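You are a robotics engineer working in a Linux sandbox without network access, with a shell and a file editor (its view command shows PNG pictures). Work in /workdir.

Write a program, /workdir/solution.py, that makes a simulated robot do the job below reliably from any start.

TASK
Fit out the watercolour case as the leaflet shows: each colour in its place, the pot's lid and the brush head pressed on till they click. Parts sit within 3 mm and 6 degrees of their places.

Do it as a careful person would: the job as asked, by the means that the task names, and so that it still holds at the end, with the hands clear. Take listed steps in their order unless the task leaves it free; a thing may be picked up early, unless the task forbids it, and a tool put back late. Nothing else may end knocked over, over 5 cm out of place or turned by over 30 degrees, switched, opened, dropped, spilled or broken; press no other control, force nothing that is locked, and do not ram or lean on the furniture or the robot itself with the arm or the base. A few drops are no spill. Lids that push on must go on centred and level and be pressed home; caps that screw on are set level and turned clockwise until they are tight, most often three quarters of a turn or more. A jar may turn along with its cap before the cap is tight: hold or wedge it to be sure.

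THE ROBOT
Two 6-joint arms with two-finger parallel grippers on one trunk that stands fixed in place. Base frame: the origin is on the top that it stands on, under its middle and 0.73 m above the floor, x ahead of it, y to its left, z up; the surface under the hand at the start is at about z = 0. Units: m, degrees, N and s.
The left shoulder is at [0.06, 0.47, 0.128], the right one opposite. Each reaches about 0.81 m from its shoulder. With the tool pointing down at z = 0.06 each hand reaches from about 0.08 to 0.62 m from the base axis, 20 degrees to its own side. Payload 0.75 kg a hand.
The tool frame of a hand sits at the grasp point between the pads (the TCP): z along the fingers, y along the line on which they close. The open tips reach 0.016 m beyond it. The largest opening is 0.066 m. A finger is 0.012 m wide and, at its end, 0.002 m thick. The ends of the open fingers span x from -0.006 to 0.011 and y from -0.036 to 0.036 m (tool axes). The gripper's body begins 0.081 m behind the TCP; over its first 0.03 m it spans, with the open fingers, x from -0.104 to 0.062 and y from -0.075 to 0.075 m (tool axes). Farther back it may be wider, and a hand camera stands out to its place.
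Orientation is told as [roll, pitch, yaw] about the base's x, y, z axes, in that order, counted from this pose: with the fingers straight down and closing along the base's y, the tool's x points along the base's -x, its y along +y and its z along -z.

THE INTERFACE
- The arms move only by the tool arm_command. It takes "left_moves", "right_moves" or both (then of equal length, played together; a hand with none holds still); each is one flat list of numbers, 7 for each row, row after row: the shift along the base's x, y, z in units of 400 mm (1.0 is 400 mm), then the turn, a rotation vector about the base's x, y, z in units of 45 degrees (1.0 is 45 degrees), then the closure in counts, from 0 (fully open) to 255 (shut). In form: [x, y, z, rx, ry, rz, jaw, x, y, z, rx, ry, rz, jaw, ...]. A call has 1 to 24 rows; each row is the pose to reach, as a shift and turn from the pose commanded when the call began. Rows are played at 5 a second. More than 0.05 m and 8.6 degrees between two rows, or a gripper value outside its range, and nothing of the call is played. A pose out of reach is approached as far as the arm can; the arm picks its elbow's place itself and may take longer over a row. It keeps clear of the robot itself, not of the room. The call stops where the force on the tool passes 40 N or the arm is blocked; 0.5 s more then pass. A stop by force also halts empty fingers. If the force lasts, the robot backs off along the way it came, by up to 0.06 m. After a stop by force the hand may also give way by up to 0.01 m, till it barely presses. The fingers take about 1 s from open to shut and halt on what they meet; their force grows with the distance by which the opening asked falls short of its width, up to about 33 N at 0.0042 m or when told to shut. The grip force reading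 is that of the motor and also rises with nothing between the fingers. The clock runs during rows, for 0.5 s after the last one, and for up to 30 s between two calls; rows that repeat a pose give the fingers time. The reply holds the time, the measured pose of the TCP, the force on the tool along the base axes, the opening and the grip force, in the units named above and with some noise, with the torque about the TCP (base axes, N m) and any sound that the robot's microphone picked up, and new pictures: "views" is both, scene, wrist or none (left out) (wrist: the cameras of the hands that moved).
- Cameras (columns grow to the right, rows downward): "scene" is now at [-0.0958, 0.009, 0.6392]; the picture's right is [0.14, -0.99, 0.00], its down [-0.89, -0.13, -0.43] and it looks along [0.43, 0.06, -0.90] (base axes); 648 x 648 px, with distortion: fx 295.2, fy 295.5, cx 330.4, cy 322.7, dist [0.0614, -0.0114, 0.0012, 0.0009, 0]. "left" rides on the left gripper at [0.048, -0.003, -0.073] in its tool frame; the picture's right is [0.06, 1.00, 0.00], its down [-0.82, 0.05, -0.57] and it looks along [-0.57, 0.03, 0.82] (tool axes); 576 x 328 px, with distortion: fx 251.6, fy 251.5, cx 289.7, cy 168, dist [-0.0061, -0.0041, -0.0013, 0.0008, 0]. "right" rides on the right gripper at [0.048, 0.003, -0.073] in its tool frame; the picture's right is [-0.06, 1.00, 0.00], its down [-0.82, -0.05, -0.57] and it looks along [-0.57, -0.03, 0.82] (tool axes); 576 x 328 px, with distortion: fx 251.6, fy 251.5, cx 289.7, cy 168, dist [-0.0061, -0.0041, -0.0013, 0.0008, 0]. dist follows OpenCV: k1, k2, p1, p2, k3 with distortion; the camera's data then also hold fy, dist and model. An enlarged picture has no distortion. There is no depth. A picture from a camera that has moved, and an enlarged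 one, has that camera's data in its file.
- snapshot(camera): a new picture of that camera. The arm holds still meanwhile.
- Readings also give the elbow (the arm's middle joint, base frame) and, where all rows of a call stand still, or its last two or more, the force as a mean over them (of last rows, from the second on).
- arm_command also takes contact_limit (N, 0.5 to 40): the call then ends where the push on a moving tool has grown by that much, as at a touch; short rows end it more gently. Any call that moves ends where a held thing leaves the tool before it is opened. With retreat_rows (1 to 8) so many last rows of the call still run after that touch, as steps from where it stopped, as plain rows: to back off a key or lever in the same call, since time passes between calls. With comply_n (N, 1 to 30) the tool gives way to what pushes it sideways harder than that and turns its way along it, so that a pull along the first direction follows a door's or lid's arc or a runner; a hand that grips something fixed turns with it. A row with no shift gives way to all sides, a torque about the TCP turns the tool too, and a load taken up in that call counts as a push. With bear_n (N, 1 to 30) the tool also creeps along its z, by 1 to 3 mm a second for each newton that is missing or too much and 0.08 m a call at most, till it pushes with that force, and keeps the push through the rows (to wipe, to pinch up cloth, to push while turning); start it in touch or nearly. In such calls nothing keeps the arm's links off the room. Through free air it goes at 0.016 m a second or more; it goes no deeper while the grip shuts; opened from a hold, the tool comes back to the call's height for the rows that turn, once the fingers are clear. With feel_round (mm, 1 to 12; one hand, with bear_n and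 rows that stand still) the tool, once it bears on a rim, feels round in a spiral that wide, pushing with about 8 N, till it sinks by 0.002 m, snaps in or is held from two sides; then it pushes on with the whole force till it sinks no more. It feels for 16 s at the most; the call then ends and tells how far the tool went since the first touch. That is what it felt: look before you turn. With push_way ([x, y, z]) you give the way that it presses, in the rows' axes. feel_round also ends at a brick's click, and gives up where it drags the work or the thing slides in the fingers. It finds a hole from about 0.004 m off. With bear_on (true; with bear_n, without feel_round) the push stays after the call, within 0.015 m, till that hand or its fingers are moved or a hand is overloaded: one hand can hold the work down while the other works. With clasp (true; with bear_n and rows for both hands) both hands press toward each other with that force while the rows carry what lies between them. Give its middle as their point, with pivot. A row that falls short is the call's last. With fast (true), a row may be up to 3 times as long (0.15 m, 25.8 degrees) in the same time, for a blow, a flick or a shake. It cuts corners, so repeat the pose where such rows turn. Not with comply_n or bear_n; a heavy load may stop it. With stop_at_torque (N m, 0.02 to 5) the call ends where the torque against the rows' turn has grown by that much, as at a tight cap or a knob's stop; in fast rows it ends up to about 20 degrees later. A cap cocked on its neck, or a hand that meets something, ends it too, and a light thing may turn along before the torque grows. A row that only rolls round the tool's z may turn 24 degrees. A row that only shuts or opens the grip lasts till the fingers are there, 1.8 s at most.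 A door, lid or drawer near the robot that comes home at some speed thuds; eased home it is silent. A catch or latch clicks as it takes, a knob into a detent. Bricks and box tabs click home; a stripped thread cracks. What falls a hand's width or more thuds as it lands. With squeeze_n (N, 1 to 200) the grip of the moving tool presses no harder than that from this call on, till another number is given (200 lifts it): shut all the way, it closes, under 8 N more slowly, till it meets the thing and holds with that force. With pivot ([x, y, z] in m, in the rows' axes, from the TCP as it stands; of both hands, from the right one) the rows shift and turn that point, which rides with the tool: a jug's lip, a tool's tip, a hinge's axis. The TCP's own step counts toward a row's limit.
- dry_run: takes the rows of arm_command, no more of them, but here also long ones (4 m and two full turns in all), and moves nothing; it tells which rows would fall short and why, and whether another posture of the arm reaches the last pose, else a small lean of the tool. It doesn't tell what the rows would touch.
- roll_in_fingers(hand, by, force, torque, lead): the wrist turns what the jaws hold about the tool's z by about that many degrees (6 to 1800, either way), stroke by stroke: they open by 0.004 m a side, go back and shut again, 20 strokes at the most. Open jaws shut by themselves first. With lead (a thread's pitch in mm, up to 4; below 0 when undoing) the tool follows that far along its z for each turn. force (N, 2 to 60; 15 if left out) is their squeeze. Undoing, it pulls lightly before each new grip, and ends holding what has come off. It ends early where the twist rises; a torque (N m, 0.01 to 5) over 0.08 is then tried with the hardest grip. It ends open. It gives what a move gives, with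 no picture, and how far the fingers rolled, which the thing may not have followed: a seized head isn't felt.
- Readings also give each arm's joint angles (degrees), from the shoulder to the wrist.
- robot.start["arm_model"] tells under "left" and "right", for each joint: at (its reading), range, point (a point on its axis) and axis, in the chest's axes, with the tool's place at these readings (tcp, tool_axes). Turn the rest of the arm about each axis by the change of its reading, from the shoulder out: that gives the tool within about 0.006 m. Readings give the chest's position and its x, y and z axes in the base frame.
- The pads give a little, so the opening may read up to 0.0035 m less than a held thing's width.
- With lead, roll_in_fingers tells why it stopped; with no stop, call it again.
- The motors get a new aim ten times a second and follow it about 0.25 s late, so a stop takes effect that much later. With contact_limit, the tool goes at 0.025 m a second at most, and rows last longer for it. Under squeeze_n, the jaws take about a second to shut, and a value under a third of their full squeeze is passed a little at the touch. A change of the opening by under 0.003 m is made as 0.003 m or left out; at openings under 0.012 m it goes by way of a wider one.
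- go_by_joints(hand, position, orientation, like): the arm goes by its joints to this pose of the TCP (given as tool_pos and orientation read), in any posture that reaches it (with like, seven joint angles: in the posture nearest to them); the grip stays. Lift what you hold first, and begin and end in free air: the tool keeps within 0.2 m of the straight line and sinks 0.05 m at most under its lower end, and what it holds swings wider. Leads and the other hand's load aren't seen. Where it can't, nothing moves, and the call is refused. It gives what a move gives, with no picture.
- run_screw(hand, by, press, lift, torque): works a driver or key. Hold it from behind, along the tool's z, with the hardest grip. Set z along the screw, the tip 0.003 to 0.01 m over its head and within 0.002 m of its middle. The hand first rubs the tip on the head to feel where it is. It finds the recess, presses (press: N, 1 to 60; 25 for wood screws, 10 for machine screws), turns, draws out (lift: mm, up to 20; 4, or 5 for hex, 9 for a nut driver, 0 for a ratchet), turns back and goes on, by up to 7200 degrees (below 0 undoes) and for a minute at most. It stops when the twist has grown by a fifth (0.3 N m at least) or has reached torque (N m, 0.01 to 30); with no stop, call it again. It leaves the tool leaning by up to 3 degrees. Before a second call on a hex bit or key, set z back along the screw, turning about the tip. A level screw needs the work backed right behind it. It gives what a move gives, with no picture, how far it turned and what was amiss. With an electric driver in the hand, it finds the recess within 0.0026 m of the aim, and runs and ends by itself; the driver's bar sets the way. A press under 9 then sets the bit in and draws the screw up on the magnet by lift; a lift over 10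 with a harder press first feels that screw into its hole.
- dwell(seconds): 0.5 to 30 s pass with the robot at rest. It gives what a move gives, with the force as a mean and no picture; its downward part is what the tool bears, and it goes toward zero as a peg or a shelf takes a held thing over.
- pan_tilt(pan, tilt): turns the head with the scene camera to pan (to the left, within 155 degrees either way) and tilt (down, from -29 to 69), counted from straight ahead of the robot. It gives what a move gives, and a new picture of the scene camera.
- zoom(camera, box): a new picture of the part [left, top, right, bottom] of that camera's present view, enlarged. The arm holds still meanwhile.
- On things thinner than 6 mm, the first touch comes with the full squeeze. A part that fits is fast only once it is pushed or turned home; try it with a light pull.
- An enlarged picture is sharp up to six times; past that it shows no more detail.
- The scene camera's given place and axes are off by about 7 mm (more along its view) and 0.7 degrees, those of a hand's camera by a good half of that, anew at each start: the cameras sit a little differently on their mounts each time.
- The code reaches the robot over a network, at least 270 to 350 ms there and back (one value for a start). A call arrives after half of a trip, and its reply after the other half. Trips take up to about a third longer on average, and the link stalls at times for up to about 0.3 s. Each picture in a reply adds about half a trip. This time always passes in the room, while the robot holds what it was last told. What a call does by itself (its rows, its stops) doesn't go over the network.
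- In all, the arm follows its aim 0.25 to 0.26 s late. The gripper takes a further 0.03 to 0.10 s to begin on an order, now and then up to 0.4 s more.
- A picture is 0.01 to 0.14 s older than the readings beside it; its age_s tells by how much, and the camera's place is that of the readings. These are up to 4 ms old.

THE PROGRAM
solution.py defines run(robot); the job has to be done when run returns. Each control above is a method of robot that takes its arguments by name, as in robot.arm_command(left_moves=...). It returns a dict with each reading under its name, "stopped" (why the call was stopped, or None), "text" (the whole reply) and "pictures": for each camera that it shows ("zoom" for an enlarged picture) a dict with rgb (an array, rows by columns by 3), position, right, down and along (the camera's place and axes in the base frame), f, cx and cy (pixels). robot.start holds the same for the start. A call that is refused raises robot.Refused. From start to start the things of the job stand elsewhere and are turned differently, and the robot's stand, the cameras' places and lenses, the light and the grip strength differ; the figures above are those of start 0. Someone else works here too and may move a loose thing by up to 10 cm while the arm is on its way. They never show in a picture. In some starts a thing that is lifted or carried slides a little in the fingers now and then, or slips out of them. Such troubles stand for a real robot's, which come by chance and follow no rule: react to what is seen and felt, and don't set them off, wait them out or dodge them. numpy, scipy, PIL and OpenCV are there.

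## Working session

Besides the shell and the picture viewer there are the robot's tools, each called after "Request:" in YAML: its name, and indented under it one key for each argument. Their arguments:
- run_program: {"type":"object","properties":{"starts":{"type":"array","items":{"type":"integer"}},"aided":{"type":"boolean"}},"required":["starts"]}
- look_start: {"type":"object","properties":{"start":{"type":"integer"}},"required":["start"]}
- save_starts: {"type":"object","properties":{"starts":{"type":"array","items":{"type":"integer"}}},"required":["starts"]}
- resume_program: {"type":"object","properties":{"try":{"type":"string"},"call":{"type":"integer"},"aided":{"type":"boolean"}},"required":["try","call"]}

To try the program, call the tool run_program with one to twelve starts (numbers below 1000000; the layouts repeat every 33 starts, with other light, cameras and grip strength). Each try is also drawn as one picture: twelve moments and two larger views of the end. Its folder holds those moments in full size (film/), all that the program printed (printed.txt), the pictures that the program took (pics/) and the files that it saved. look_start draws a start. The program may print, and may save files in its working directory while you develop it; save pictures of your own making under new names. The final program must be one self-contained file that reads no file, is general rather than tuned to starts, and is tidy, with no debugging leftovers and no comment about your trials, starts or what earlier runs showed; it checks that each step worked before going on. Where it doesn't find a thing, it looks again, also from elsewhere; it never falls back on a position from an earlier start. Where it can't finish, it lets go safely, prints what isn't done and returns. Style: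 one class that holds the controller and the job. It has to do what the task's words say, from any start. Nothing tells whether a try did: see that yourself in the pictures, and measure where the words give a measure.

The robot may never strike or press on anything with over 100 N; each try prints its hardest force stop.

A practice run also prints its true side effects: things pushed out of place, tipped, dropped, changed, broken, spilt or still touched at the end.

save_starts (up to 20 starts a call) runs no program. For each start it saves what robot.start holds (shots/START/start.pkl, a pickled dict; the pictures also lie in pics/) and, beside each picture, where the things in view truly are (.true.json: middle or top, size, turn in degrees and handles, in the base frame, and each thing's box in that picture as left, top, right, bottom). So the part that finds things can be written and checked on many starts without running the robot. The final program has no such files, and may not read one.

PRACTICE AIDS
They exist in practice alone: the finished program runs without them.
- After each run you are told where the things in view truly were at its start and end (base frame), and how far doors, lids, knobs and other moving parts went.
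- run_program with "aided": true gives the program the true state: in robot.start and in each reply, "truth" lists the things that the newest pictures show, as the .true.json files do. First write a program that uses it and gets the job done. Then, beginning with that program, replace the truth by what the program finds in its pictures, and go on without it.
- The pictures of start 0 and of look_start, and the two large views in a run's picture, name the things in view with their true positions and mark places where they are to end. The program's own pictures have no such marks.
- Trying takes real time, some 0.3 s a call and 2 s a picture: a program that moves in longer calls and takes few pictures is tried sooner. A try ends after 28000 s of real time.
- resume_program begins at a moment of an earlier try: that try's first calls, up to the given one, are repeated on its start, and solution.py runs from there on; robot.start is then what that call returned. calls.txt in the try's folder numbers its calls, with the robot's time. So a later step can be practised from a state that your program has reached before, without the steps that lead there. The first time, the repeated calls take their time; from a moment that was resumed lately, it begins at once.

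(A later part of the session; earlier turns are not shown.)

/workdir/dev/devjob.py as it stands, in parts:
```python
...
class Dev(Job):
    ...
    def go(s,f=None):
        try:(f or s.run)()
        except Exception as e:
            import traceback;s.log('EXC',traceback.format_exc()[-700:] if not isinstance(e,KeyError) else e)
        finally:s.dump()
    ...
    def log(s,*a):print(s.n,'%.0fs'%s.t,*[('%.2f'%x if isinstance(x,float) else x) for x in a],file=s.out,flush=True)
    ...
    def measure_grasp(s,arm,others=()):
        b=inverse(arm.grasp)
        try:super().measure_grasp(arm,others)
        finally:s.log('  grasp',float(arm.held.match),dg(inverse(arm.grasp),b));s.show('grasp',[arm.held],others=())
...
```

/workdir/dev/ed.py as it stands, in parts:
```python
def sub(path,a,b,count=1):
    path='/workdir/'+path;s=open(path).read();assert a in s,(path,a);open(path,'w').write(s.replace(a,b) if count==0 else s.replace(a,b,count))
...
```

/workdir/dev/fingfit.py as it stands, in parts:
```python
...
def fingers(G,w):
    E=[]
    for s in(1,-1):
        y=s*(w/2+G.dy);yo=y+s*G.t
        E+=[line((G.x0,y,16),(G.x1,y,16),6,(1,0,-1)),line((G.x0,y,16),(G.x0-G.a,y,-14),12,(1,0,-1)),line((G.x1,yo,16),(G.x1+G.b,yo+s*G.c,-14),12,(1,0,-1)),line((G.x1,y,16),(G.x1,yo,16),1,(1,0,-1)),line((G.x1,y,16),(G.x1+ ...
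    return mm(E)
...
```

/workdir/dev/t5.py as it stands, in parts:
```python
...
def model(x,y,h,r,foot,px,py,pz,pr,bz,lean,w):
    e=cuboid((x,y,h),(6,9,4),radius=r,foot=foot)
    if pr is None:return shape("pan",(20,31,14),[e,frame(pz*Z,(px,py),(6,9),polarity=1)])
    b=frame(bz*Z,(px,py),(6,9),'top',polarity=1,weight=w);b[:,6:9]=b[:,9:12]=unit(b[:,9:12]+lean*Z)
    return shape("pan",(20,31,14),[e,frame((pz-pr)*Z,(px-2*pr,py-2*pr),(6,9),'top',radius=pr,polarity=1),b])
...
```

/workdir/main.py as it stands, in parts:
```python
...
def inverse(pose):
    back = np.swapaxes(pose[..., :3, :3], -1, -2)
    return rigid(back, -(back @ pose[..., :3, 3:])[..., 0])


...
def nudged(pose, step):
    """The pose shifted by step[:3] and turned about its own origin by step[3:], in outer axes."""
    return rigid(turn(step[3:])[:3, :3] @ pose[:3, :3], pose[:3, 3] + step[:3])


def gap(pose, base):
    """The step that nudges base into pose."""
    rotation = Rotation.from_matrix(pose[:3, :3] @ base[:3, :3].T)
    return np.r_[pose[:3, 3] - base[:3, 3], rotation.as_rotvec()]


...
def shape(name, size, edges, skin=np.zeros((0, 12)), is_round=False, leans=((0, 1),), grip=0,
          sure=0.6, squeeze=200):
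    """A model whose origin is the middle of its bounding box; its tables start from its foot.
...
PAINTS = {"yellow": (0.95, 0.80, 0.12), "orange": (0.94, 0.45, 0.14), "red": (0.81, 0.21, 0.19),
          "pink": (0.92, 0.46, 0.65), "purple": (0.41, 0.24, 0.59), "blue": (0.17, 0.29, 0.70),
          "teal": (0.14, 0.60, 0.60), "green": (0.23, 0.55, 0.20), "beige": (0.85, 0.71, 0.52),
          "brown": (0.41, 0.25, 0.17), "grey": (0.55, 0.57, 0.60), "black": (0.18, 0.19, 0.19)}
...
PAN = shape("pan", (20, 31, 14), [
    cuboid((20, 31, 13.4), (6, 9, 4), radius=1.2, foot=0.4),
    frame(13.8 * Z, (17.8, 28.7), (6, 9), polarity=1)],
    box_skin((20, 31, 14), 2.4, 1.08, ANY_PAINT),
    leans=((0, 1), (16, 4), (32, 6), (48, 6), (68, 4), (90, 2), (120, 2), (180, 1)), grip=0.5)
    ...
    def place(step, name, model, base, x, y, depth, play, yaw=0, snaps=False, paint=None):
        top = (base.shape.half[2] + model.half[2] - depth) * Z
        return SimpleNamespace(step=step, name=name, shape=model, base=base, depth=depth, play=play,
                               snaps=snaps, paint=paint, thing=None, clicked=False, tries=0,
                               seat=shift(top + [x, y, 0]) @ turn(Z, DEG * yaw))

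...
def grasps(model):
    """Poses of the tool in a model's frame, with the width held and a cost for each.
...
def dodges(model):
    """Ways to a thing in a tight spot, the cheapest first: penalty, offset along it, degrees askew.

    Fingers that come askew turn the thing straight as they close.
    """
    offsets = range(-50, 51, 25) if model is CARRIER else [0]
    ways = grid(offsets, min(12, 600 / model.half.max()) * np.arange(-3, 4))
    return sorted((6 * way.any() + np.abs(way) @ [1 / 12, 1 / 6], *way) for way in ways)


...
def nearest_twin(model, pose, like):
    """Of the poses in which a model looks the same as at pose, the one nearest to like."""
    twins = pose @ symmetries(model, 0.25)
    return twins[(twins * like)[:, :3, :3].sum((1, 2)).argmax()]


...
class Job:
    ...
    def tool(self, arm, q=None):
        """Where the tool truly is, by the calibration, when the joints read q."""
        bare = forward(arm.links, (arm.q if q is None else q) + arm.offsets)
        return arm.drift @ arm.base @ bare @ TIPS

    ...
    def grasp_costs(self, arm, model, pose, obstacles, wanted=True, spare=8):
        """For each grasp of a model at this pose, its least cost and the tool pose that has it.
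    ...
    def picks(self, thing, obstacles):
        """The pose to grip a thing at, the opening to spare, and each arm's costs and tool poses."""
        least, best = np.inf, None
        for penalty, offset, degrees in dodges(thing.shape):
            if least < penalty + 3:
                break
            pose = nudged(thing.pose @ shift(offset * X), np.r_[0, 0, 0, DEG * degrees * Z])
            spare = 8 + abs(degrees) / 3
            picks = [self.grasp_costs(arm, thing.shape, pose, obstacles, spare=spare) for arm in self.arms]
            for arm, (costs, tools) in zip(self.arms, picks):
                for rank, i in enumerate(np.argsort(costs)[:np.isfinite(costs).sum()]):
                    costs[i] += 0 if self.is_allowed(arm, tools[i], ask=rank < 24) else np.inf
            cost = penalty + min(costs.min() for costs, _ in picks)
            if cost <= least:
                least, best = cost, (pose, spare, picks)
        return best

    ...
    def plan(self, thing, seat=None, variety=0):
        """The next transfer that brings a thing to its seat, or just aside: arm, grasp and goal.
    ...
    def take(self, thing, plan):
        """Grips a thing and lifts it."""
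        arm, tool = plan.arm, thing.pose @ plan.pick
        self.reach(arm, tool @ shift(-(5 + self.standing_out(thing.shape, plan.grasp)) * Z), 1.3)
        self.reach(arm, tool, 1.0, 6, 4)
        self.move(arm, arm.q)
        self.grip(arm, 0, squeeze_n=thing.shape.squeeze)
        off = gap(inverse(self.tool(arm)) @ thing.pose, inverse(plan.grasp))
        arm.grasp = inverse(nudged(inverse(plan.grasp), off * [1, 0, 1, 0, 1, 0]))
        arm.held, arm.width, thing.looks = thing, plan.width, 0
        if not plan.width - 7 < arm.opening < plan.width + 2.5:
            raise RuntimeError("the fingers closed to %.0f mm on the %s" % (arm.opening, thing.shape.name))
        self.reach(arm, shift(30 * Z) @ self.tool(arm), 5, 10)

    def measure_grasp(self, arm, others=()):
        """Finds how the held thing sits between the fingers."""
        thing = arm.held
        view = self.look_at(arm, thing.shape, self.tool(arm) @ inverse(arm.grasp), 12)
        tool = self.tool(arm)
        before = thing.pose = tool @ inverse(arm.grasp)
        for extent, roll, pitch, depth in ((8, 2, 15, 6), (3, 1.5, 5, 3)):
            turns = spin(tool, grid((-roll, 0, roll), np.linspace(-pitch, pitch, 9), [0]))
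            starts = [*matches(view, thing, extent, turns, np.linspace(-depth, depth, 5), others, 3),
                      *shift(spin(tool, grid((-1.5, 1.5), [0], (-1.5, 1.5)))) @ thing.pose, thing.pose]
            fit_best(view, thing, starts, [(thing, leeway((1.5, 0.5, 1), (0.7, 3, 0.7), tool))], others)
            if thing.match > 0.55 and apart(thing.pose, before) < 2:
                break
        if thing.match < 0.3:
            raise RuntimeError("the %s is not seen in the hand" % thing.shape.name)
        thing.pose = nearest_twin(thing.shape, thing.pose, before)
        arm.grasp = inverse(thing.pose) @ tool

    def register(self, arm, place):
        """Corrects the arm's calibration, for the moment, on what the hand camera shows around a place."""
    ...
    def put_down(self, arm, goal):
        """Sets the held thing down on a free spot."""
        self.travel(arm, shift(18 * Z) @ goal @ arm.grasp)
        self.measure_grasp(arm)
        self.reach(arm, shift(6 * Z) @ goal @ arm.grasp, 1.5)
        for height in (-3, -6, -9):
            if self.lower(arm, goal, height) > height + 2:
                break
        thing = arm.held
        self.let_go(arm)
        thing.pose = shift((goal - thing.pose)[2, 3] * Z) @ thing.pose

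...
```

```bash
cd /workdir; for s in 21 22 23 26; do echo "--- $s"; grep -hE "TROUBLE|SHORT|STOPPED|EXC|END|CHECK.*False|NOT HOME|STUCK|SKEW" runs/049_start$s/log.txt | cut -c1-200; done; for s in 9 17; do echo "--- $s"; grep -hE "TROUBLE|SHORT|STOPPED|EXC|END|CHECK|NOT HOME|STUCK|SKEW|took" runs/049_start$s/log.txt | sed -e 's/lean.*SKEW/SKEW/' | cut -c1-130; done
```

```text
--- 21
34 320s CHECK near carrier False 0.73 [-0.6  1.   4.4  1.7 -0.9  0.4]
37 334s CHECK near carrier False 0.80 [-0.2  1.6  4.5  1.3 -5.6  0.4]
197 1392s END real 1093 cpu 119 []
--- 22
206 1728s END real 1268 cpu 168 []
--- 23
29 282s TROUBLE the far carrier sits badly in the hand
216 1687s END real 1299 cpu 200 []
--- 26
34 337s == plan yellow pan left final 12.10 lean [22. 23.] [178. 408.   7.] [421. 232.  47.] SKEW [  0.  -0.  -0.   0.   0. -24.]
41 420s CHECK yellow pan False 0.78 [-0.9  0.   4.5 -0.8 -1.  -0.1] yellow orange 2.98
59 546s CHECK red pan False 0.77 [ 1.2  1.4  2.3  3.4 -4.9  1.4] red orange 2.86
196 1471s END real 1179 cpu 162 []
--- 9
17 173s == plan far carrier right stage 8.71 SKEW [-50.   0.  -0.  -0.  -0.  22.]
18 202s took 37.50 38.00
19 219s == plan far carrier left final 1.88 SKEW [-50.   0.  -0.  -0.   0.  22.]
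20 250s took 38.70 38.00
20 250s TROUBLE the left hand is held up
22 332s == plan near carrier left final 7.23 SKEW [-50.   0.  -0.   0.   0.  22.]
23 354s took 37.20 38.00
29 388s CHECK near carrier True 0.71 [-0.2 -0.5  0.1 -0.1 -0.1  0.3]
34 449s took 37.50 38.00
40 483s CHECK far carrier True 0.77 [-0.1 -0.6  0.4  0.   0.  -0. ]
40 483s == plan yellow pan left final 2.47 SKEW [-0. -0. -0. -0. -0. 36.]
41 506s took 18.90 20.00
47 530s CHECK yellow pan True 0.75 [-0.6 -0.2 -0.4  0.4  2.4 -0.4] yellow orange 3.25
47 530s == plan orange pan left final 6.96 SKEW [ -0.   0.  -0. -17. -12.  29.]
48 551s took 20.10 31.00
48 551s TROUBLE the fingers closed to 20 mm on the pan
49 611s == plan red pan left final 3.82 SKEW [-0.  0. -0. -0. -0. 36.]
50 635s took 18.90 20.00
56 655s CHECK red pan True 0.80 [-0.5  0.5 -0.5  0.3 -0.7 -0.2] red orange 2.32
56 655s == plan pink pan left final 2.50 SKEW [  0.   0.  -0.  -0.   0. -36.]
57 672s took 35.30 31.00
57 672s TROUBLE the fingers closed to 35 mm on the pan
59 744s == plan purple pan left final 5.74 SKEW [  0.  -0.  -0.   0.   0. -36.]
60 767s took 19.20 20.00
66 808s CHECK purple pan True 0.85 [-0.3 -0.3 -0.4 -0.2 -0.3 -0.1] purple grey 2.88
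66 808s == plan blue pan left final 4.40 SKEW [ -0.   0.  -0.  -0.  -0. -36.]
67 829s took 35.30 31.00
67 829s TROUBLE the fingers closed to 35 mm on the pan
68 836s TROUBLE the pan is not seen in the hand
69 843s TROUBLE the pan is not seen in the hand
71 921s == plan orange pan left final 3.13 SKEW [  0.  -0.  -0.  12.  11. -32.]
72 938s took 36.30 31.00
72 938s TROUBLE the fingers closed to 36 mm on the pan
74 1018s == plan pink pan left final 2.52 SKEW [ -0.   0.  -0.  -0.  -0. -36.]
75 1031s took 35.30 31.00
75 1031s TROUBLE the fingers closed to 35 mm on the pan
77 1102s == plan blue pan left final 3.24 SKEW [  0.  -0.  -0.  -0.   0. -36.]
78 1115s took 35.30 31.00
78 1115s TROUBLE the fingers closed to 35 mm on the pan
81 1210s took 29.80 31.00
89 1266s CHECK orange pan True 0.85 [-0.3  0.2  0.1  0.1 -0.2 -0.6] orange red 2.29
90 1284s took 29.80 31.00
96 1311s CHECK pink pan True 0.80 [-0.2  0.2  0.4  0.2  0.2 -0.6] pink brown 2.75
97 1332s took 29.80 31.00
103 1370s CHECK blue pan True 0.76 [-0.3  0.8  0.1  0.6 -0.2 -0.2] blue purple 3.26
103 1370s == plan teal pan left final 2.20 SKEW [  0.   0.  -0.  -0.   0. -36.]
104 1389s took 35.30 31.00
104 1389s TROUBLE the fingers closed to 35 mm on the pan
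105 1396s TROUBLE the pan is not seen in the hand
105 1396s EXC 'too many troubles'
105 1396s END real 1145 cpu 331 ['teal pan', 'green pan', 'beige pan', 'brown pan', 'grey pan', 'black pan', 'dish', 'block', 'pot
--- 17
17 173s == plan far carrier right final 8.55 SKEW [-50.   0.   0.  -0.  -0.  22.]
18 200s took 37.40 38.00
20 209s TROUBLE the far carrier sits badly in the hand
24 314s == plan near carrier right final 5.16 SKEW [-50.   0.  -0.  -0.   0.  22.]
25 343s took 37.60 38.00
31 380s CHECK near carrier True 0.70 [ 0.1 -0.6  1.2  0.6  0.2  0.1]
31 380s == plan far carrier right stage 10.80 SKEW [-50.   0.  -0.  -0.   0. -14.]
32 404s took 37.40 38.00
34 452s took 37.60 38.00
40 495s CHECK far carrier True 0.73 [-0.2  0.6  0.9  0.1 -0.3 -0.2]
40 495s == plan yellow pan left final 12.48 SKEW [ 0.  0. -0. -0.  0. 36.]
41 529s took 35.50 31.00
41 529s TROUBLE the fingers closed to 36 mm on the pan
42 537s TROUBLE the pan is not seen in the hand
43 544s TROUBLE the pan is not seen in the hand
44 551s TROUBLE the pan is not seen in the hand
47 646s == plan orange pan left final 2.45 SKEW [-0.  0. -0. -0. -0. 36.]
48 663s took 35.50 31.00
48 663s TROUBLE the fingers closed to 36 mm on the pan
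51 759s == plan red pan left final 2.55 SKEW [ 0.  0. -0.  0.  0. 36.]
52 778s took 18.90 20.00
58 800s CHECK red pan True 0.80 [-0.2 -0.  -0.9  0.4 -0.7 -0.2] red orange 2.91
58 800s == plan pink pan left final 2.97 SKEW [-0. -0. -0.  0. -0. 36.]
59 815s took 35.50 31.00
59 815s TROUBLE the fingers closed to 36 mm on the pan
62 899s == plan purple pan left final 3.15 SKEW [ 0. -0. -0.  0.  0. 36.]
63 917s took 35.50 31.00
63 917s TROUBLE the fingers closed to 36 mm on the pan
66 1013s == plan blue pan left final 4.12 SKEW [-0.  0. -0. -0. -0. 36.]
67 1031s took 35.50 31.00
67 1031s TROUBLE the fingers closed to 36 mm on the pan
71 1140s == plan yellow pan left final 2.90 SKEW [-0.  0. -0. -0.  0. 36.]
72 1155s took 18.90 20.00
78 1178s CHECK yellow pan True 0.79 [-0.   0.2 -0.6 -0.2 -0.9 -0. ] yellow orange 2.83
78 1178s == plan orange pan left final 2.42 SKEW [  0.   0.  -0.  -0.   0. -36.]
79 1200s took 35.50 31.00
79 1200s TROUBLE the fingers closed to 36 mm on the pan
79 1208s STOPPED stopped in row 14 (left hand): the held thing left the tool; the commanded pose is now the measured one
79 1208s TROUBLE stopped in row 14 (left hand): the held thing left the tool; the commanded pose is now the measured one
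79 1208s EXC 'too many troubles'
79 1208s END real 991 cpu 318 ['orange pan', 'pink pan', 'purple pan', 'blue pan', 'teal pan', 'green pan', 'beige pan', 'brown pa
```

```bash
cd /workdir; cat runs/04[0-3]*/log.txt runs/049_start2*/log.txt | grep " took " | awk '{d=$4-$5; k=$5; n[k]++; if(!(k in mx)||d>mx[k])mx[k]=d; if(!(k in mn)||d<mn[k])mn[k]=d; if(d>0)print} END{for(k in n)print "w",k,n[k],mn[k],mx[k]}'; grep -v state runs/049_start23/log.txt | sed -n 3,12p | cut -c1-200; echo; grep -v state runs/049_start21/log.txt | awk '$1>=24 && $1<=46' | cut -c1-170
```

```text
33 535s took 31.50 12.00
40 799s took 30.80 12.00
w 32.00 15 -5.6 -3
w 12.00 91 -1.8 19.5
w 20.00 22 -1.3 -0.9
w 38.00 37 -38 -0.3
w 41.00 28 -1.6 -0.7
w 14.00 4 -1.8 -1.6
w 42.00 30 -42 -1.2
w 50.00 16 -2 -1
w 31.00 146 -1.2 -0.6
19 187s inspect [526.31  51.76  14.89] []
20 192s inspect [527.79  17.88  14.34] []
21 200s inspect [246.3  293.39  40.16] []
23 210s inspect [215.23 182.7   18.41] []
23 210s inspect [203.14 174.16  30.66] []
24 227s inspect [527.84 -18.91  13.73] []
26 248s inspect [533.13 311.1   10.29] [('pan', 0.51, array([533.16, 310.19,  10.71]), np.float64(0.02))]
26 248s inspect [528.65 278.02  15.75] [('pan', 0.51, array([533.16, 310.19,  10.71]), np.float64(0.02))]
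26 248s survey [('stand', 0.63), ('block', 0.62), ('pan', 0.64), ('pan', 0.63), ('pan', 0.6), ('pan', 0.51)] missing []
26 248s == plan far carrier left final 6.95 lean [23. 23.] [402. -86.  20.] [416. 218.  39.]

24 248s   reg 0.61 0.61 [ 0.07 -0.93 -1.22 -0.13 -0.04  0.08]
25 248s CHECK far carrier True 0.76 [-0.2  0.4  0.8  0.1 -0.1 -0.2]
25 248s == plan near carrier right final 9.38 lean [22. 22.] [ 507. -209.   19.] [363. 115.  39.]
26 259s refind 0.75 [-2.6  1.  -1.6  0.4  0.9  0.4]
26 274s took 37.40 38.00
27 280s   grasp 0.60 [-0.65 -0.17 -0.87 -0.13  0.13  0.24]
28 280s   reg 0.42 0.42 [ 1.16 -0.25 -1.17 -0.11 -0.14 -0.05]
29 284s   grasp 0.61 [ 0.03  0.03 -0.15 -0.07  0.12 -0.02]
30 284s   reg 0.49 0.49 [ 1.09  0.07 -1.23 -0.16 -0.17 -0.04]
30 296s   plunge False 7 h 7.5 [ 0.8  1.8  0.2 -0.3 -0.1] -> [0.8 2.8 2.9] f [1. 2. 4.]
30 301s   rub 2.20 [ 0.5 -0.2  1.7 -0.2  0.2 -0.1] f [5. 9. 8.]
30 306s   rub 3 [ 0.1 -0.7  1.7 -0.2 -0.   0. ] f [-5. -9.  3.]
30 310s   rub 3.80 [ 0.7  0.2  1.6  0.1 -0.1 -0.1] f [ 5.  7. 10.]
31 310s   grasp 0.60 [0.06 0.01 0.18 0.03 0.06 0.12]
32 310s   reg 0.47 0.47 [ 1.27 -0.12 -1.2  -0.21 -0.15 -0.02]
32 313s   lower -2.80 [ 0.02  0.6   1.38 -0.18] -> [1.06 0.08 1.6  0.32 0.06 0.07] f [ -7. -12.   3.]
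33 320s   reg 0.49 0.49 [ 1.21 -0.19 -0.69 -0.15 -0.06 -0.08]
34 320s CHECK near carrier False 0.73 [-0.6  1.   4.4  1.7 -0.9  0.4]
34 320s == plan near carrier left final 1.75 lean [2. 0.] [362. 116.  43.] [363. 115.  39.]
35 334s refind 0.81 [ 0.6  1.   0.4 -0.6 -4.6 -0.1]
36 334s   reg 0.61 0.61 [-0.32 -0.49 -0.82 -0.06 -0.07  0.04]
37 334s CHECK near carrier False 0.80 [-0.2  1.6  4.5  1.3 -5.6  0.4]
37 346s took 37.40 38.00
38 348s   grasp 0.68 [-0.36  0.08 -0.89 -0.14  0.13  0.21]
39 348s   reg 0.55 0.55 [-0.18 -0.35 -0.9  -0.08 -0.02 -0.02]
40 351s   grasp 0.68 [-0.09  0.    0.25 -0.15 -0.11 -0.02]
41 351s   reg 0.56 0.56 [-0.21 -0.1  -1.02 -0.05 -0.01 -0.02]
41 363s   plunge False 7 h 5.0 [-0.  -0.9 -0.1  0.  -0.2] -> [ 0.3 -0.8  4.5] f [-3.  4.  7.]
41 368s   rub 2.20 [-1.8  1.3  0.2  0.5  0.3 -0.3] f [-1. -1.  1.]
42 374s   reg 0.61 0.61 [-0.35 -0.53 -1.42 -0.09 -0.17  0.04]
43 374s CHECK near carrier True 0.74 [-0.1  0.5  0.4 -0.1 -0.2 -0.2]
43 374s == plan yellow pan left final 2.40 lean [0. 0.] [344. 320.  19.] [423. 180.  47.]
44 379s refind 0.90 [ 0.2 -0.1  1.3 -1.   0.  -0.3] yellow [0.   6.76]
44 389s took 29.80 31.00
45 392s   grasp 0.74 [ 0.29  0.12  0.37  0.11 -0.31 -0.21]
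46 392s   reg 0.35 0.62 [ 0.16 -0.28 -0.97  0.02 -0.06  0.15] base [ 0.07  0.88 -0.14]
```

```bash
cd /workdir; PYTHONPATH=dev python3 - <<'P'
from ed import *
sub('src/i_handle.py','''        off = gap(inverse(self.tool(arm)) @ thing.pose, inverse(plan.grasp))
        arm.grasp = inverse(nudged(inverse(plan.grasp), off * [1, 0, 1, 0, 1, 0]))
        arm.held, arm.width, thing.looks = thing, plan.width, 0
        if not plan.width - 7 < arm.opening < plan.width + 2.5:
''','''        off = gap(inverse(self.tool(arm)) @ thing.pose, inverse(plan.grasp))
        askew = arm.opening > plan.width + 0.6
        arm.grasp = inverse(nudged(inverse(plan.grasp), off * [1, 0, 1, askew, 1, askew]))
        arm.held, arm.width, thing.looks = thing, plan.width, 0
        if askew or arm.opening < plan.width - 7:
''')
sub('src/i_handle.py','''        """Finds how the held thing sits between the fingers."""''','''        """Finds how the held thing sits between the fingers; tells whether it is seen there."""''')
sub('src/i_handle.py','''        if thing.match < 0.3:
            raise RuntimeError("the %s is not seen in the hand" % thing.shape.name)
        thing.pose = nearest_twin(thing.shape, thing.pose, before)
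        arm.grasp = inverse(thing.pose) @ tool
''','''        thing.pose = nearest_twin(thing.shape, thing.pose, before) if thing.match > 0.3 else before
        arm.grasp = inverse(thing.pose) @ tool
        return thing.match > 0.3
''')
sub('src/i_handle.py','''        self.measure_grasp(arm)
        self.register(arm, place)
        goal = nearest''','''        if not self.measure_grasp(arm):
            raise RuntimeError("the %s is not seen in the hand" % place.name)
        self.register(arm, place)
        goal = nearest''')
sub('src/g_plan.py','''            for arm, (costs, tools) in zip(self.arms, picks):
                for rank''','''            for arm, (costs, tools) in zip(self.arms, picks):
                costs += abs(degrees) / 4 * (self.grasps[model.name].widths == 2 * model.half.max())
                for rank''')
sub('src/g_plan.py','''        least, best = np.inf, None
        for penalty, offset, degrees in dodges(thing.shape):''','''        model, least, best = thing.shape, np.inf, None
        for penalty, offset, degrees in dodges(model):''')
sub('src/g_plan.py','self.grasp_costs(arm, thing.shape, pose, obstacles, spare=spare)','self.grasp_costs(arm, model, pose, obstacles, spare=spare)')
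sub('src/d_gripper.py','Fingers that come askew turn the thing straight as they close.','Fingers that come askew turn the thing straight as they close, unless they span its length.')
sub('dev/devjob.py','try:super().measure_grasp(arm,others)','try:return super().measure_grasp(arm,others)')
P
./build.sh; grep -n "measure_grasp" main.py
cat > solution.py <<'P'
import sys,pickle
sys.path.insert(0,'/workdir');sys.path.insert(0,'/workdir/dev')
from devjob import *
import main
def run(robot):
    here=np.array(robot.start['left_tool_pos'])
    J=Dev(robot);J.limit=10
    if np.linalg.norm(here-[0.3232, 0.1432, 0.2655])<.002:
        J.log('FORCED');plain=main.dodges;J.limit=14;J.only=[p for p in['far carrier','near carrier']+[n+' pan' for n in list(PAINTS)[:8]]];done=set()
        def forced(model):
            w=plain(model);r=np.random.default_rng(len(done))
            if model is not PAN or J.tag in done:return w
            done.add(J.tag);J.grasps['pan'].costs=base+30*(J.grasps['pan'].widths<30)
            c=[x for x in w if abs(x[2])>10];c=c[r.integers(len(c))]
            return [(0,*c[1:])]+[(x[0]+30,*x[1:]) for x in w]
        base=J.grasps['pan'].costs.copy();take=J.take
        def tk(*a):
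            J.grasps['pan'].costs=base;return take(*a)
        J.take=tk;ap=J.approach
        main.dodges=forced
    J.go()
P
```

```text
1567:    def measure_grasp(self, arm, others=()):
1651:        self.measure_grasp(arm)
1662:        if not self.measure_grasp(arm):
1705:            self.measure_grasp(arm, [self.case])
1713:            self.measure_grasp(arm, [self.case])
```

Request:
run_program:
  starts: [17,53,54,55,56,57,58,59,60]
  aided: true

```text
start 17: the program ran to its end; ended at 2487 s after 1154 calls; force stops 0; side effects: none; picture: runs/050_start17/film.png
truly, at the start (base frame, m): pan carrier middle [0.603, -0.293, 0.006], turned -131.0 degrees; pan carrier middle [0.405, -0.233, 0.018], turned -90.0 degrees; yellow paint pan middle [0.207, 0.467, 0.007], turned -81.0 degrees; orange paint pan middle [0.383, 0.274, 0.019], turned -42.0 degrees; red paint pan middle [0.217, 0.117, 0.019], turned 77.0 degrees; pink paint pan middle [0.361, 0.339, 0.019], turned -67.0 degrees; purple paint pan middle [0.329, 0.265, 0.019], turned -155.0 degrees; blue paint pan middle [0.301, 0.472, 0.007], turned -139.0 degrees; teal paint pan middle [0.443, 0.495, 0.007], turned 147.0 degrees; green paint pan middle [0.346, 0.194, 0.019], turned -100.0 degrees; beige paint pan middle [0.496, 0.366, 0.019], turned -23.0 degrees; brown paint pan middle [0.509, 0.467, 0.007], turned -168.0 degrees; grey paint pan middle [0.501, 0.071, 0.019], turned -99.0 degrees; black paint pan middle [0.515, 0.228, 0.019], turned -110.0 degrees; mixing dish middle [0.309, -0.194, 0.021], turned -27.0 degrees; blotting block middle [0.195, -0.012, 0.022], turned -51.0 degrees
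truly, at the end (base frame, m): pan carrier middle [0.358, 0.071, 0.039], turned -90.0 degrees; pan carrier middle [0.418, 0.07, 0.039], turned -90.0 degrees; yellow paint pan middle [0.418, 0.136, 0.047], turned 90.0 degrees; orange paint pan middle [0.418, 0.11, 0.047], turned -90.0 degrees; red paint pan middle [0.418, 0.084, 0.047], turned -90.0 degrees; pink paint pan middle [0.418, 0.058, 0.047], turned 90.0 degrees; purple paint pan middle [0.418, 0.031, 0.047], turned -90.0 degrees; blue paint pan middle [0.418, 0.005, 0.047], turned -90.0 degrees; teal paint pan middle [0.358, 0.135, 0.047], turned 90.0 degrees; green paint pan middle [0.358, 0.11, 0.047], turned 90.0 degrees; beige paint pan middle [0.496, 0.366, 0.019], turned -23.0 degrees; brown paint pan middle [0.509, 0.467, 0.007], turned -168.0 degrees; grey paint pan middle [0.501, 0.071, 0.019], turned -99.0 degrees; black paint pan middle [0.515, 0.228, 0.019], turned -110.0 degrees; mixing dish middle [0.309, -0.194, 0.021], turned -27.0 degrees; blotting block middle [0.194, -0.012, 0.021], turned -51.0 degrees

start 53: the program ran to its end; ended at 1510 s after 818 calls; force stops 0; side effects: none; picture: runs/050_start53/film.png
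truly, at the start (base frame, m): pan carrier middle [0.475, -0.183, 0.018], turned -90.0 degrees; pan carrier middle [0.405, -0.183, 0.018], turned -90.0 degrees; yellow paint pan middle [0.204, 0.475, 0.019], turned -47.0 degrees; orange paint pan middle [0.507, 0.405, 0.019], turned 179.0 degrees; red paint pan middle [0.365, 0.295, 0.019], turned 74.0 degrees; pink paint pan middle [0.18, 0.301, 0.007], turned -147.0 degrees; purple paint pan middle [0.202, 0.111, 0.019], turned 73.0 degrees; blue paint pan middle [0.548, 0.415, 0.007], turned 17.0 degrees; teal paint pan middle [0.496, 0.316, 0.019], turned 156.0 degrees; green paint pan middle [0.228, 0.241, 0.019], turned 170.0 degrees; beige paint pan middle [0.535, 0.15, 0.01], turned -16.0 degrees; brown paint pan middle [0.203, 0.167, 0.019], turned -149.0 degrees; grey paint pan middle [0.473, 0.246, 0.019], turned 6.0 degrees; black paint pan middle [0.292, 0.545, 0.007], turned 110.0 degrees; mixing dish middle [0.327, -0.202, 0.021], turned -76.0 degrees; blotting block middle [0.54, -0.221, 0.017], turned 72.0 degrees
truly, at the end (base frame, m): pan carrier middle [0.356, 0.12, 0.039], turned -90.0 degrees; pan carrier middle [0.416, 0.12, 0.039], turned -90.0 degrees; yellow paint pan middle [0.415, 0.185, 0.047], turned 90.0 degrees; orange paint pan middle [0.415, 0.159, 0.047], turned 90.0 degrees; red paint pan middle [0.415, 0.133, 0.047], turned 90.0 degrees; pink paint pan middle [0.415, 0.107, 0.047], turned 90.0 degrees; purple paint pan middle [0.416, 0.081, 0.047], turned 90.0 degrees; blue paint pan middle [0.416, 0.055, 0.047], turned -90.0 degrees; teal paint pan middle [0.355, 0.185, 0.047], turned 90.0 degrees; green paint pan middle [0.355, 0.158, 0.047], turned 90.0 degrees; beige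 paint pan middle [0.355, 0.132, 0.047], turned 90.0 degrees; brown paint pan middle [0.356, 0.107, 0.047], turned -90.0 degrees; grey paint pan middle [0.356, 0.08, 0.047], turned -90.0 degrees; black paint pan middle [0.356, 0.055, 0.047], turned -89.0 degrees; mixing dish middle [0.298, 0.168, 0.04], turned 38.0 degrees; blotting block middle [0.298, 0.093, 0.041], turned 90.0 degrees
The case is fitted out.

start 54: the program ran to its end; ended at 2000 s after 1110 calls; force stops 2, the hardest at 47 N; side effects: none; picture: runs/050_start54/film.png
truly, at the start (base frame, m): pan carrier middle [0.503, -0.202, 0.018], turned 91.0 degrees; pan carrier middle [0.163, -0.008, 0.014], turned -10.0 degrees; yellow paint pan middle [0.339, 0.324, 0.019], turned -91.0 degrees; orange paint pan middle [0.414, 0.251, 0.019], turned -160.0 degrees; red paint pan middle [0.518, 0.307, 0.019], turned -40.0 degrees; pink paint pan middle [0.179, 0.463, 0.01], turned 54.0 degrees; purple paint pan middle [0.309, 0.405, 0.019], turned -8.0 degrees; blue paint pan middle [0.23, 0.202, 0.019], turned -131.0 degrees; teal paint pan middle [0.418, 0.503, 0.013], turned -1.0 degrees; green paint pan middle [0.505, 0.478, 0.019], turned -97.0 degrees; beige paint pan middle [0.295, 0.282, 0.019], turned 126.0 degrees; brown paint pan middle [0.411, 0.364, 0.019], turned -6.0 degrees; grey paint pan middle [0.172, 0.326, 0.007], turned -10.0 degrees; black paint pan middle [0.18, 0.224, 0.007], turned -22.0 degrees; mixing dish middle [0.169, -0.211, 0.009], turned -51.0 degrees; blotting block middle [0.42, -0.105, 0.023], turned -90.0 degrees
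truly, at the end (base frame, m): pan carrier middle [0.357, 0.12, 0.039], turned 90.0 degrees; pan carrier middle [0.418, 0.12, 0.039], turned -90.0 degrees; yellow paint pan middle [0.417, 0.185, 0.047], turned -90.0 degrees; orange paint pan middle [0.417, 0.159, 0.047], turned -90.0 degrees; red paint pan middle [0.418, 0.133, 0.047], turned 90.0 degrees; pink paint pan middle [0.417, 0.107, 0.047], turned -90.0 degrees; purple paint pan middle [0.418, 0.081, 0.047], turned -90.0 degrees; blue paint pan middle [0.417, 0.055, 0.047], turned 90.0 degrees; teal paint pan middle [0.358, 0.185, 0.047], turned -90.0 degrees; green paint pan middle [0.358, 0.159, 0.047], turned 90.0 degrees; beige paint pan middle [0.357, 0.133, 0.047], turned 90.0 degrees; brown paint pan middle [0.358, 0.107, 0.047], turned -90.0 degrees; grey paint pan middle [0.357, 0.081, 0.047], turned -90.0 degrees; black paint pan middle [0.358, 0.055, 0.047], turned -90.0 degrees; mixing dish middle [0.3, 0.17, 0.04], turned 173.0 degrees; blotting block middle [0.3, 0.093, 0.041], turned -90.0 degrees
The case is fitted out.

start 55: the program ran to its end; ended at 1857 s after 969 calls; force stops 0; side effects: none; picture: runs/050_start55/film.png
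truly, at the start (base frame, m): pan carrier middle [0.486, -0.202, 0.018], turned -87.0 degrees; pan carrier middle [0.393, -0.301, 0.018], turned 86.0 degrees; yellow paint pan middle [0.517, 0.095, 0.019], turned 47.0 degrees; orange paint pan middle [0.232, 0.481, 0.007], turned -67.0 degrees; red paint pan middle [0.545, 0.283, 0.007], turned 67.0 degrees; pink paint pan middle [0.22, 0.399, 0.019], turned 89.0 degrees; purple paint pan middle [0.543, 0.029, 0.01], turned 168.0 degrees; blue paint pan middle [0.29, 0.496, 0.007], turned 94.0 degrees; teal paint pan middle [0.508, 0.185, 0.019], turned -143.0 degrees; green paint pan middle [0.365, 0.455, 0.007], turned 83.0 degrees; beige paint pan middle [0.167, 0.073, 0.007], turned -167.0 degrees; brown paint pan middle [0.5, 0.435, 0.019], turned -11.0 degrees; grey paint pan middle [0.181, 0.153, 0.007], turned 35.0 degrees; black paint pan middle [0.188, 0.317, 0.014], turned 54.0 degrees; mixing dish middle [0.311, -0.168, 0.021], turned -74.0 degrees; blotting block middle [0.217, -0.177, 0.023], turned 28.0 degrees
truly, at the end (base frame, m): pan carrier middle [0.418, 0.07, 0.039], turned -90.0 degrees; pan carrier middle [0.359, 0.069, 0.039], turned -90.0 degrees; yellow paint pan middle [0.418, 0.135, 0.047], turned 90.0 degrees; orange paint pan middle [0.418, 0.109, 0.047], turned -90.0 degrees; red paint pan middle [0.418, 0.084, 0.047], turned 90.0 degrees; pink paint pan middle [0.418, 0.057, 0.047], turned -91.0 degrees; purple paint pan middle [0.418, 0.031, 0.047], turned 89.0 degrees; blue paint pan middle [0.418, 0.005, 0.047], turned 90.0 degrees; teal paint pan middle [0.358, 0.134, 0.047], turned -90.0 degrees; green paint pan middle [0.358, 0.108, 0.047], turned -90.0 degrees; beige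 paint pan middle [0.359, 0.082, 0.047], turned 90.0 degrees; brown paint pan middle [0.358, 0.057, 0.047], turned -90.0 degrees; grey paint pan middle [0.358, 0.031, 0.047], turned -90.0 degrees; black paint pan middle [0.359, 0.004, 0.047], turned -90.0 degrees; mixing dish middle [0.301, 0.121, 0.04], turned -122.0 degrees; blotting block middle [0.3, 0.045, 0.041], turned -90.0 degrees
The case is fitted out.

start 56: the program ran to its end; ended at 1568 s after 843 calls; force stops 0; side effects: none; picture: runs/050_start56/film.png
truly, at the start (base frame, m): pan carrier middle [0.494, -0.143, 0.018], turned 114.0 degrees; pan carrier middle [0.405, -0.083, 0.018], turned -90.0 degrees; yellow paint pan middle [0.315, 0.535, 0.019], turned 24.0 degrees; orange paint pan middle [0.519, 0.545, 0.019], turned 69.0 degrees; red paint pan middle [0.185, 0.564, 0.007], turned 168.0 degrees; pink paint pan middle [0.164, 0.298, 0.007], turned 36.0 degrees; purple paint pan middle [0.183, 0.243, 0.007], turned -5.0 degrees; blue paint pan middle [0.243, 0.558, 0.019], turned 147.0 degrees; teal paint pan middle [0.534, 0.312, 0.01], turned -90.0 degrees; green paint pan middle [0.428, 0.624, 0.007], turned 132.0 degrees; beige paint pan middle [0.339, 0.376, 0.019], turned -135.0 degrees; brown paint pan middle [0.226, 0.38, 0.019], turned 33.0 degrees; grey paint pan middle [0.485, 0.191, 0.019], turned 32.0 degrees; black paint pan middle [0.439, 0.471, 0.019], turned -167.0 degrees; mixing dish middle [0.177, -0.142, 0.015], turned 173.0 degrees; blotting block middle [0.314, -0.011, 0.023], turned -62.0 degrees
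truly, at the end (base frame, m): pan carrier middle [0.417, 0.22, 0.039], turned 90.0 degrees; pan carrier middle [0.357, 0.219, 0.039], turned -90.0 degrees; yellow paint pan middle [0.417, 0.285, 0.047], turned -90.0 degrees; orange paint pan middle [0.417, 0.259, 0.047], turned -90.0 degrees; red paint pan middle [0.417, 0.233, 0.047], turned -90.0 degrees; pink paint pan middle [0.417, 0.207, 0.047], turned 90.0 degrees; purple paint pan middle [0.417, 0.181, 0.047], turned 90.0 degrees; blue paint pan middle [0.417, 0.155, 0.047], turned -91.0 degrees; teal paint pan middle [0.357, 0.285, 0.047], turned -90.0 degrees; green paint pan middle [0.357, 0.258, 0.047], turned 90.0 degrees; beige paint pan middle [0.357, 0.232, 0.047], turned 90.0 degrees; brown paint pan middle [0.357, 0.207, 0.047], turned -90.0 degrees; grey paint pan middle [0.357, 0.18, 0.047], turned 90.0 degrees; black paint pan middle [0.357, 0.154, 0.047], turned 90.0 degrees; mixing dish middle [0.299, 0.27, 0.041], turned 124.0 degrees; blotting block middle [0.301, 0.193, 0.041], turned -90.0 degrees
The case is fitted out.

start 57: the program ran to its end; ended at 1527 s after 810 calls; force stops 0; side effects: none; picture: runs/050_start57/film.png
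truly, at the start (base frame, m): pan carrier middle [0.483, -0.207, 0.018], turned -78.0 degrees; pan carrier middle [0.405, -0.183, 0.018], turned -90.0 degrees; yellow paint pan middle [0.234, 0.118, 0.019], turned 98.0 degrees; orange paint pan middle [0.499, 0.126, 0.019], turned 100.0 degrees; red paint pan middle [0.55, 0.406, 0.007], turned 80.0 degrees; pink paint pan middle [0.31, 0.343, 0.019], turned 71.0 degrees; purple paint pan middle [0.323, 0.529, 0.007], turned -108.0 degrees; blue paint pan middle [0.376, 0.486, 0.019], turned 118.0 degrees; teal paint pan middle [0.183, 0.297, 0.01], turned -141.0 degrees; green paint pan middle [0.456, 0.508, 0.01], turned 173.0 degrees; beige paint pan middle [0.312, 0.409, 0.019], turned 147.0 degrees; brown paint pan middle [0.161, 0.363, 0.007], turned 166.0 degrees; grey paint pan middle [0.527, 0.47, 0.016], turned 71.0 degrees; black paint pan middle [0.492, 0.236, 0.019], turned 149.0 degrees; mixing dish middle [0.56, -0.197, 0.009], turned 4.0 degrees; blotting block middle [0.179, 0.031, 0.011], turned 101.0 degrees
truly, at the end (base frame, m): pan carrier middle [0.357, 0.121, 0.039], turned 90.0 degrees; pan carrier middle [0.418, 0.121, 0.039], turned 90.0 degrees; yellow paint pan middle [0.417, 0.186, 0.047], turned 90.0 degrees; orange paint pan middle [0.418, 0.159, 0.047], turned 90.0 degrees; red paint pan middle [0.418, 0.134, 0.047], turned 90.0 degrees; pink paint pan middle [0.417, 0.108, 0.047], turned -90.0 degrees; purple paint pan middle [0.417, 0.082, 0.047], turned -90.0 degrees; blue paint pan middle [0.417, 0.056, 0.047], turned -90.0 degrees; teal paint pan middle [0.358, 0.185, 0.047], turned -90.0 degrees; green paint pan middle [0.358, 0.159, 0.047], turned -90.0 degrees;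 beige paint pan middle [0.358, 0.133, 0.047], turned 90.0 degrees; brown paint pan middle [0.358, 0.107, 0.047], turned -90.0 degrees; grey paint pan middle [0.358, 0.081, 0.047], turned -90.0 degrees; black paint pan middle [0.357, 0.056, 0.047], turned 90.0 degrees; mixing dish middle [0.3, 0.171, 0.04], turned -19.0 degrees; blotting block middle [0.299, 0.095, 0.041], turned 90.0 degrees
The case is fitted out.

start 58: the program ran to its end; ended at 1717 s after 870 calls; force stops 0; side effects: none; picture: runs/050_start58/film.png
truly, at the start (base frame, m): pan carrier middle [0.475, -0.233, 0.018], turned -90.0 degrees; pan carrier middle [0.497, -0.051, 0.018], turned -96.0 degrees; yellow paint pan middle [0.325, 0.273, 0.019], turned -71.0 degrees; orange paint pan middle [0.372, 0.287, 0.019], turned -96.0 degrees; red paint pan middle [0.355, 0.461, 0.007], turned -64.0 degrees; pink paint pan middle [0.556, 0.33, 0.007], turned -150.0 degrees; purple paint pan middle [0.429, 0.229, 0.019], turned 138.0 degrees; blue paint pan middle [0.529, 0.157, 0.014], turned -86.0 degrees; teal paint pan middle [0.466, 0.466, 0.007], turned -124.0 degrees; green paint pan middle [0.453, 0.342, 0.019], turned 99.0 degrees; beige paint pan middle [0.27, 0.469, 0.007], turned 157.0 degrees; brown paint pan middle [0.331, 0.406, 0.019], turned 19.0 degrees; grey paint pan middle [0.176, 0.331, 0.007], turned -154.0 degrees; black paint pan middle [0.181, 0.241, 0.011], turned -134.0 degrees; mixing dish middle [0.164, -0.106, 0.009], turned -147.0 degrees; blotting block middle [0.395, -0.265, 0.023], turned -112.0 degrees
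truly, at the end (base frame, m): pan carrier middle [0.417, 0.069, 0.039], turned -90.0 degrees; pan carrier middle [0.356, 0.07, 0.039], turned -90.0 degrees; yellow paint pan middle [0.416, 0.135, 0.047], turned -90.0 degrees; orange paint pan middle [0.416, 0.108, 0.047], turned -90.0 degrees; red paint pan middle [0.416, 0.083, 0.047], turned 90.0 degrees; pink paint pan middle [0.417, 0.057, 0.047], turned 90.0 degrees; purple paint pan middle [0.417, 0.03, 0.047], turned 90.0 degrees; blue paint pan middle [0.417, 0.004, 0.047], turned 90.0 degrees; teal paint pan middle [0.356, 0.135, 0.047], turned 89.0 degrees; green paint pan middle [0.356, 0.109, 0.047], turned 90.0 degrees; beige paint pan middle [0.355, 0.083, 0.047], turned 90.0 degrees; brown paint pan middle [0.355, 0.057, 0.047], turned -90.0 degrees; grey paint pan middle [0.356, 0.031, 0.047], turned -90.0 degrees; black paint pan middle [0.356, 0.005, 0.047], turned 90.0 degrees; mixing dish middle [0.298, 0.119, 0.04], turned 106.0 degrees; blotting block middle [0.299, 0.044, 0.041], turned 90.0 degrees
The case is fitted out.

start 59: the program ran to its end; ended at 1454 s after 801 calls; force stops 0; side effects: none; picture: runs/050_start59/film.png
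truly, at the start (base frame, m): pan carrier middle [0.125, -0.024, 0.006], turned -115.0 degrees; pan carrier middle [0.41, -0.053, 0.018], turned 176.0 degrees; yellow paint pan middle [0.177, 0.411, 0.007], turned 116.0 degrees; orange paint pan middle [0.157, 0.278, 0.007], turned -18.0 degrees; red paint pan middle [0.184, 0.23, 0.007], turned -7.0 degrees; pink paint pan middle [0.477, 0.443, 0.019], turned -61.0 degrees; purple paint pan middle [0.539, 0.483, 0.007], turned -140.0 degrees; blue paint pan middle [0.46, 0.562, 0.007], turned -19.0 degrees; teal paint pan middle [0.193, 0.343, 0.015], turned 138.0 degrees; green paint pan middle [0.527, 0.526, 0.015], turned 85.0 degrees; beige paint pan middle [0.209, 0.137, 0.019], turned 23.0 degrees; brown paint pan middle [0.518, 0.349, 0.019], turned 136.0 degrees; grey paint pan middle [0.412, 0.38, 0.019], turned -4.0 degrees; black paint pan middle [0.298, 0.535, 0.019], turned -179.0 degrees; mixing dish middle [0.525, -0.183, 0.019], turned 151.0 degrees; blotting block middle [0.265, -0.066, 0.023], turned 20.0 degrees
truly, at the end (base frame, m): pan carrier middle [0.356, 0.172, 0.039], turned -90.0 degrees; pan carrier middle [0.416, 0.172, 0.039], turned 90.0 degrees; yellow paint pan middle [0.416, 0.236, 0.047], turned -90.0 degrees; orange paint pan middle [0.416, 0.211, 0.047], turned -90.0 degrees; red paint pan middle [0.416, 0.185, 0.047], turned 90.0 degrees; pink paint pan middle [0.416, 0.159, 0.047], turned -90.0 degrees; purple paint pan middle [0.416, 0.133, 0.047], turned 90.0 degrees; blue paint pan middle [0.416, 0.107, 0.047], turned -90.0 degrees; teal paint pan middle [0.357, 0.237, 0.047], turned 90.0 degrees; green paint pan middle [0.356, 0.211, 0.047], turned 90.0 degrees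; beige paint pan middle [0.356, 0.185, 0.047], turned -90.0 degrees; brown paint pan middle [0.357, 0.159, 0.047], turned -90.0 degrees; grey paint pan middle [0.356, 0.133, 0.047], turned -90.0 degrees; black paint pan middle [0.357, 0.107, 0.047], turned 90.0 degrees; mixing dish middle [0.299, 0.221, 0.04], turned -126.0 degrees; blotting block middle [0.298, 0.145, 0.041], turned 90.0 degrees
The case is fitted out.

start 60: the program ran to its end; ended at 1660 s after 641 calls; force stops 0; side effects: none; picture: runs/050_start60/film.png
truly, at the start (base frame, m): pan carrier middle [0.475, -0.183, 0.018], turned -90.0 degrees; pan carrier middle [0.405, -0.183, 0.018], turned -90.0 degrees; yellow paint pan middle [0.447, 0.334, 0.019], turned -64.0 degrees; orange paint pan middle [0.489, 0.166, 0.019], turned 30.0 degrees; red paint pan middle [0.19, 0.175, 0.014], turned 136.0 degrees; pink paint pan middle [0.226, 0.513, 0.01], turned 122.0 degrees; purple paint pan middle [0.235, 0.054, 0.019], turned -158.0 degrees; blue paint pan middle [0.525, 0.501, 0.007], turned 73.0 degrees; teal paint pan middle [0.478, 0.425, 0.019], turned 36.0 degrees; green paint pan middle [0.346, 0.422, 0.019], turned 168.0 degrees; beige paint pan middle [0.263, 0.249, 0.019], turned -99.0 degrees; brown paint pan middle [0.356, 0.512, 0.007], turned -123.0 degrees; grey paint pan middle [0.18, 0.264, 0.01], turned 155.0 degrees; black paint pan middle [0.51, 0.076, 0.019], turned 105.0 degrees; mixing dish middle [0.186, -0.175, 0.016], turned -13.0 degrees; blotting block middle [0.491, 0.016, 0.023], turned 102.0 degrees
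truly, at the end (base frame, m): pan carrier middle [0.494, -0.099, 0.018], turned -89.0 degrees; pan carrier middle [0.418, 0.12, 0.039], turned -90.0 degrees; yellow paint pan middle [0.447, 0.334, 0.019], turned -64.0 degrees; orange paint pan middle [0.489, 0.166, 0.019], turned 30.0 degrees; red paint pan middle [0.189, 0.175, 0.014], turned 137.0 degrees; pink paint pan middle [0.226, 0.513, 0.01], turned 122.0 degrees; purple paint pan middle [0.235, 0.054, 0.019], turned -158.0 degrees; blue paint pan middle [0.418, 0.056, 0.047], turned -90.0 degrees; teal paint pan middle [0.478, 0.425, 0.019], turned 36.0 degrees; green paint pan middle [0.346, 0.422, 0.019], turned 168.0 degrees; beige paint pan middle [0.263, 0.249, 0.019], turned -99.0 degrees; brown paint pan middle [0.356, 0.512, 0.007], turned -123.0 degrees; grey paint pan middle [0.18, 0.264, 0.01], turned 155.0 degrees; black paint pan middle [0.51, 0.076, 0.019], turned 105.0 degrees; mixing dish middle [0.185, -0.175, 0.016], turned -12.0 degrees; blotting block middle [0.491, 0.016, 0.023], turned 102.0 degrees
```

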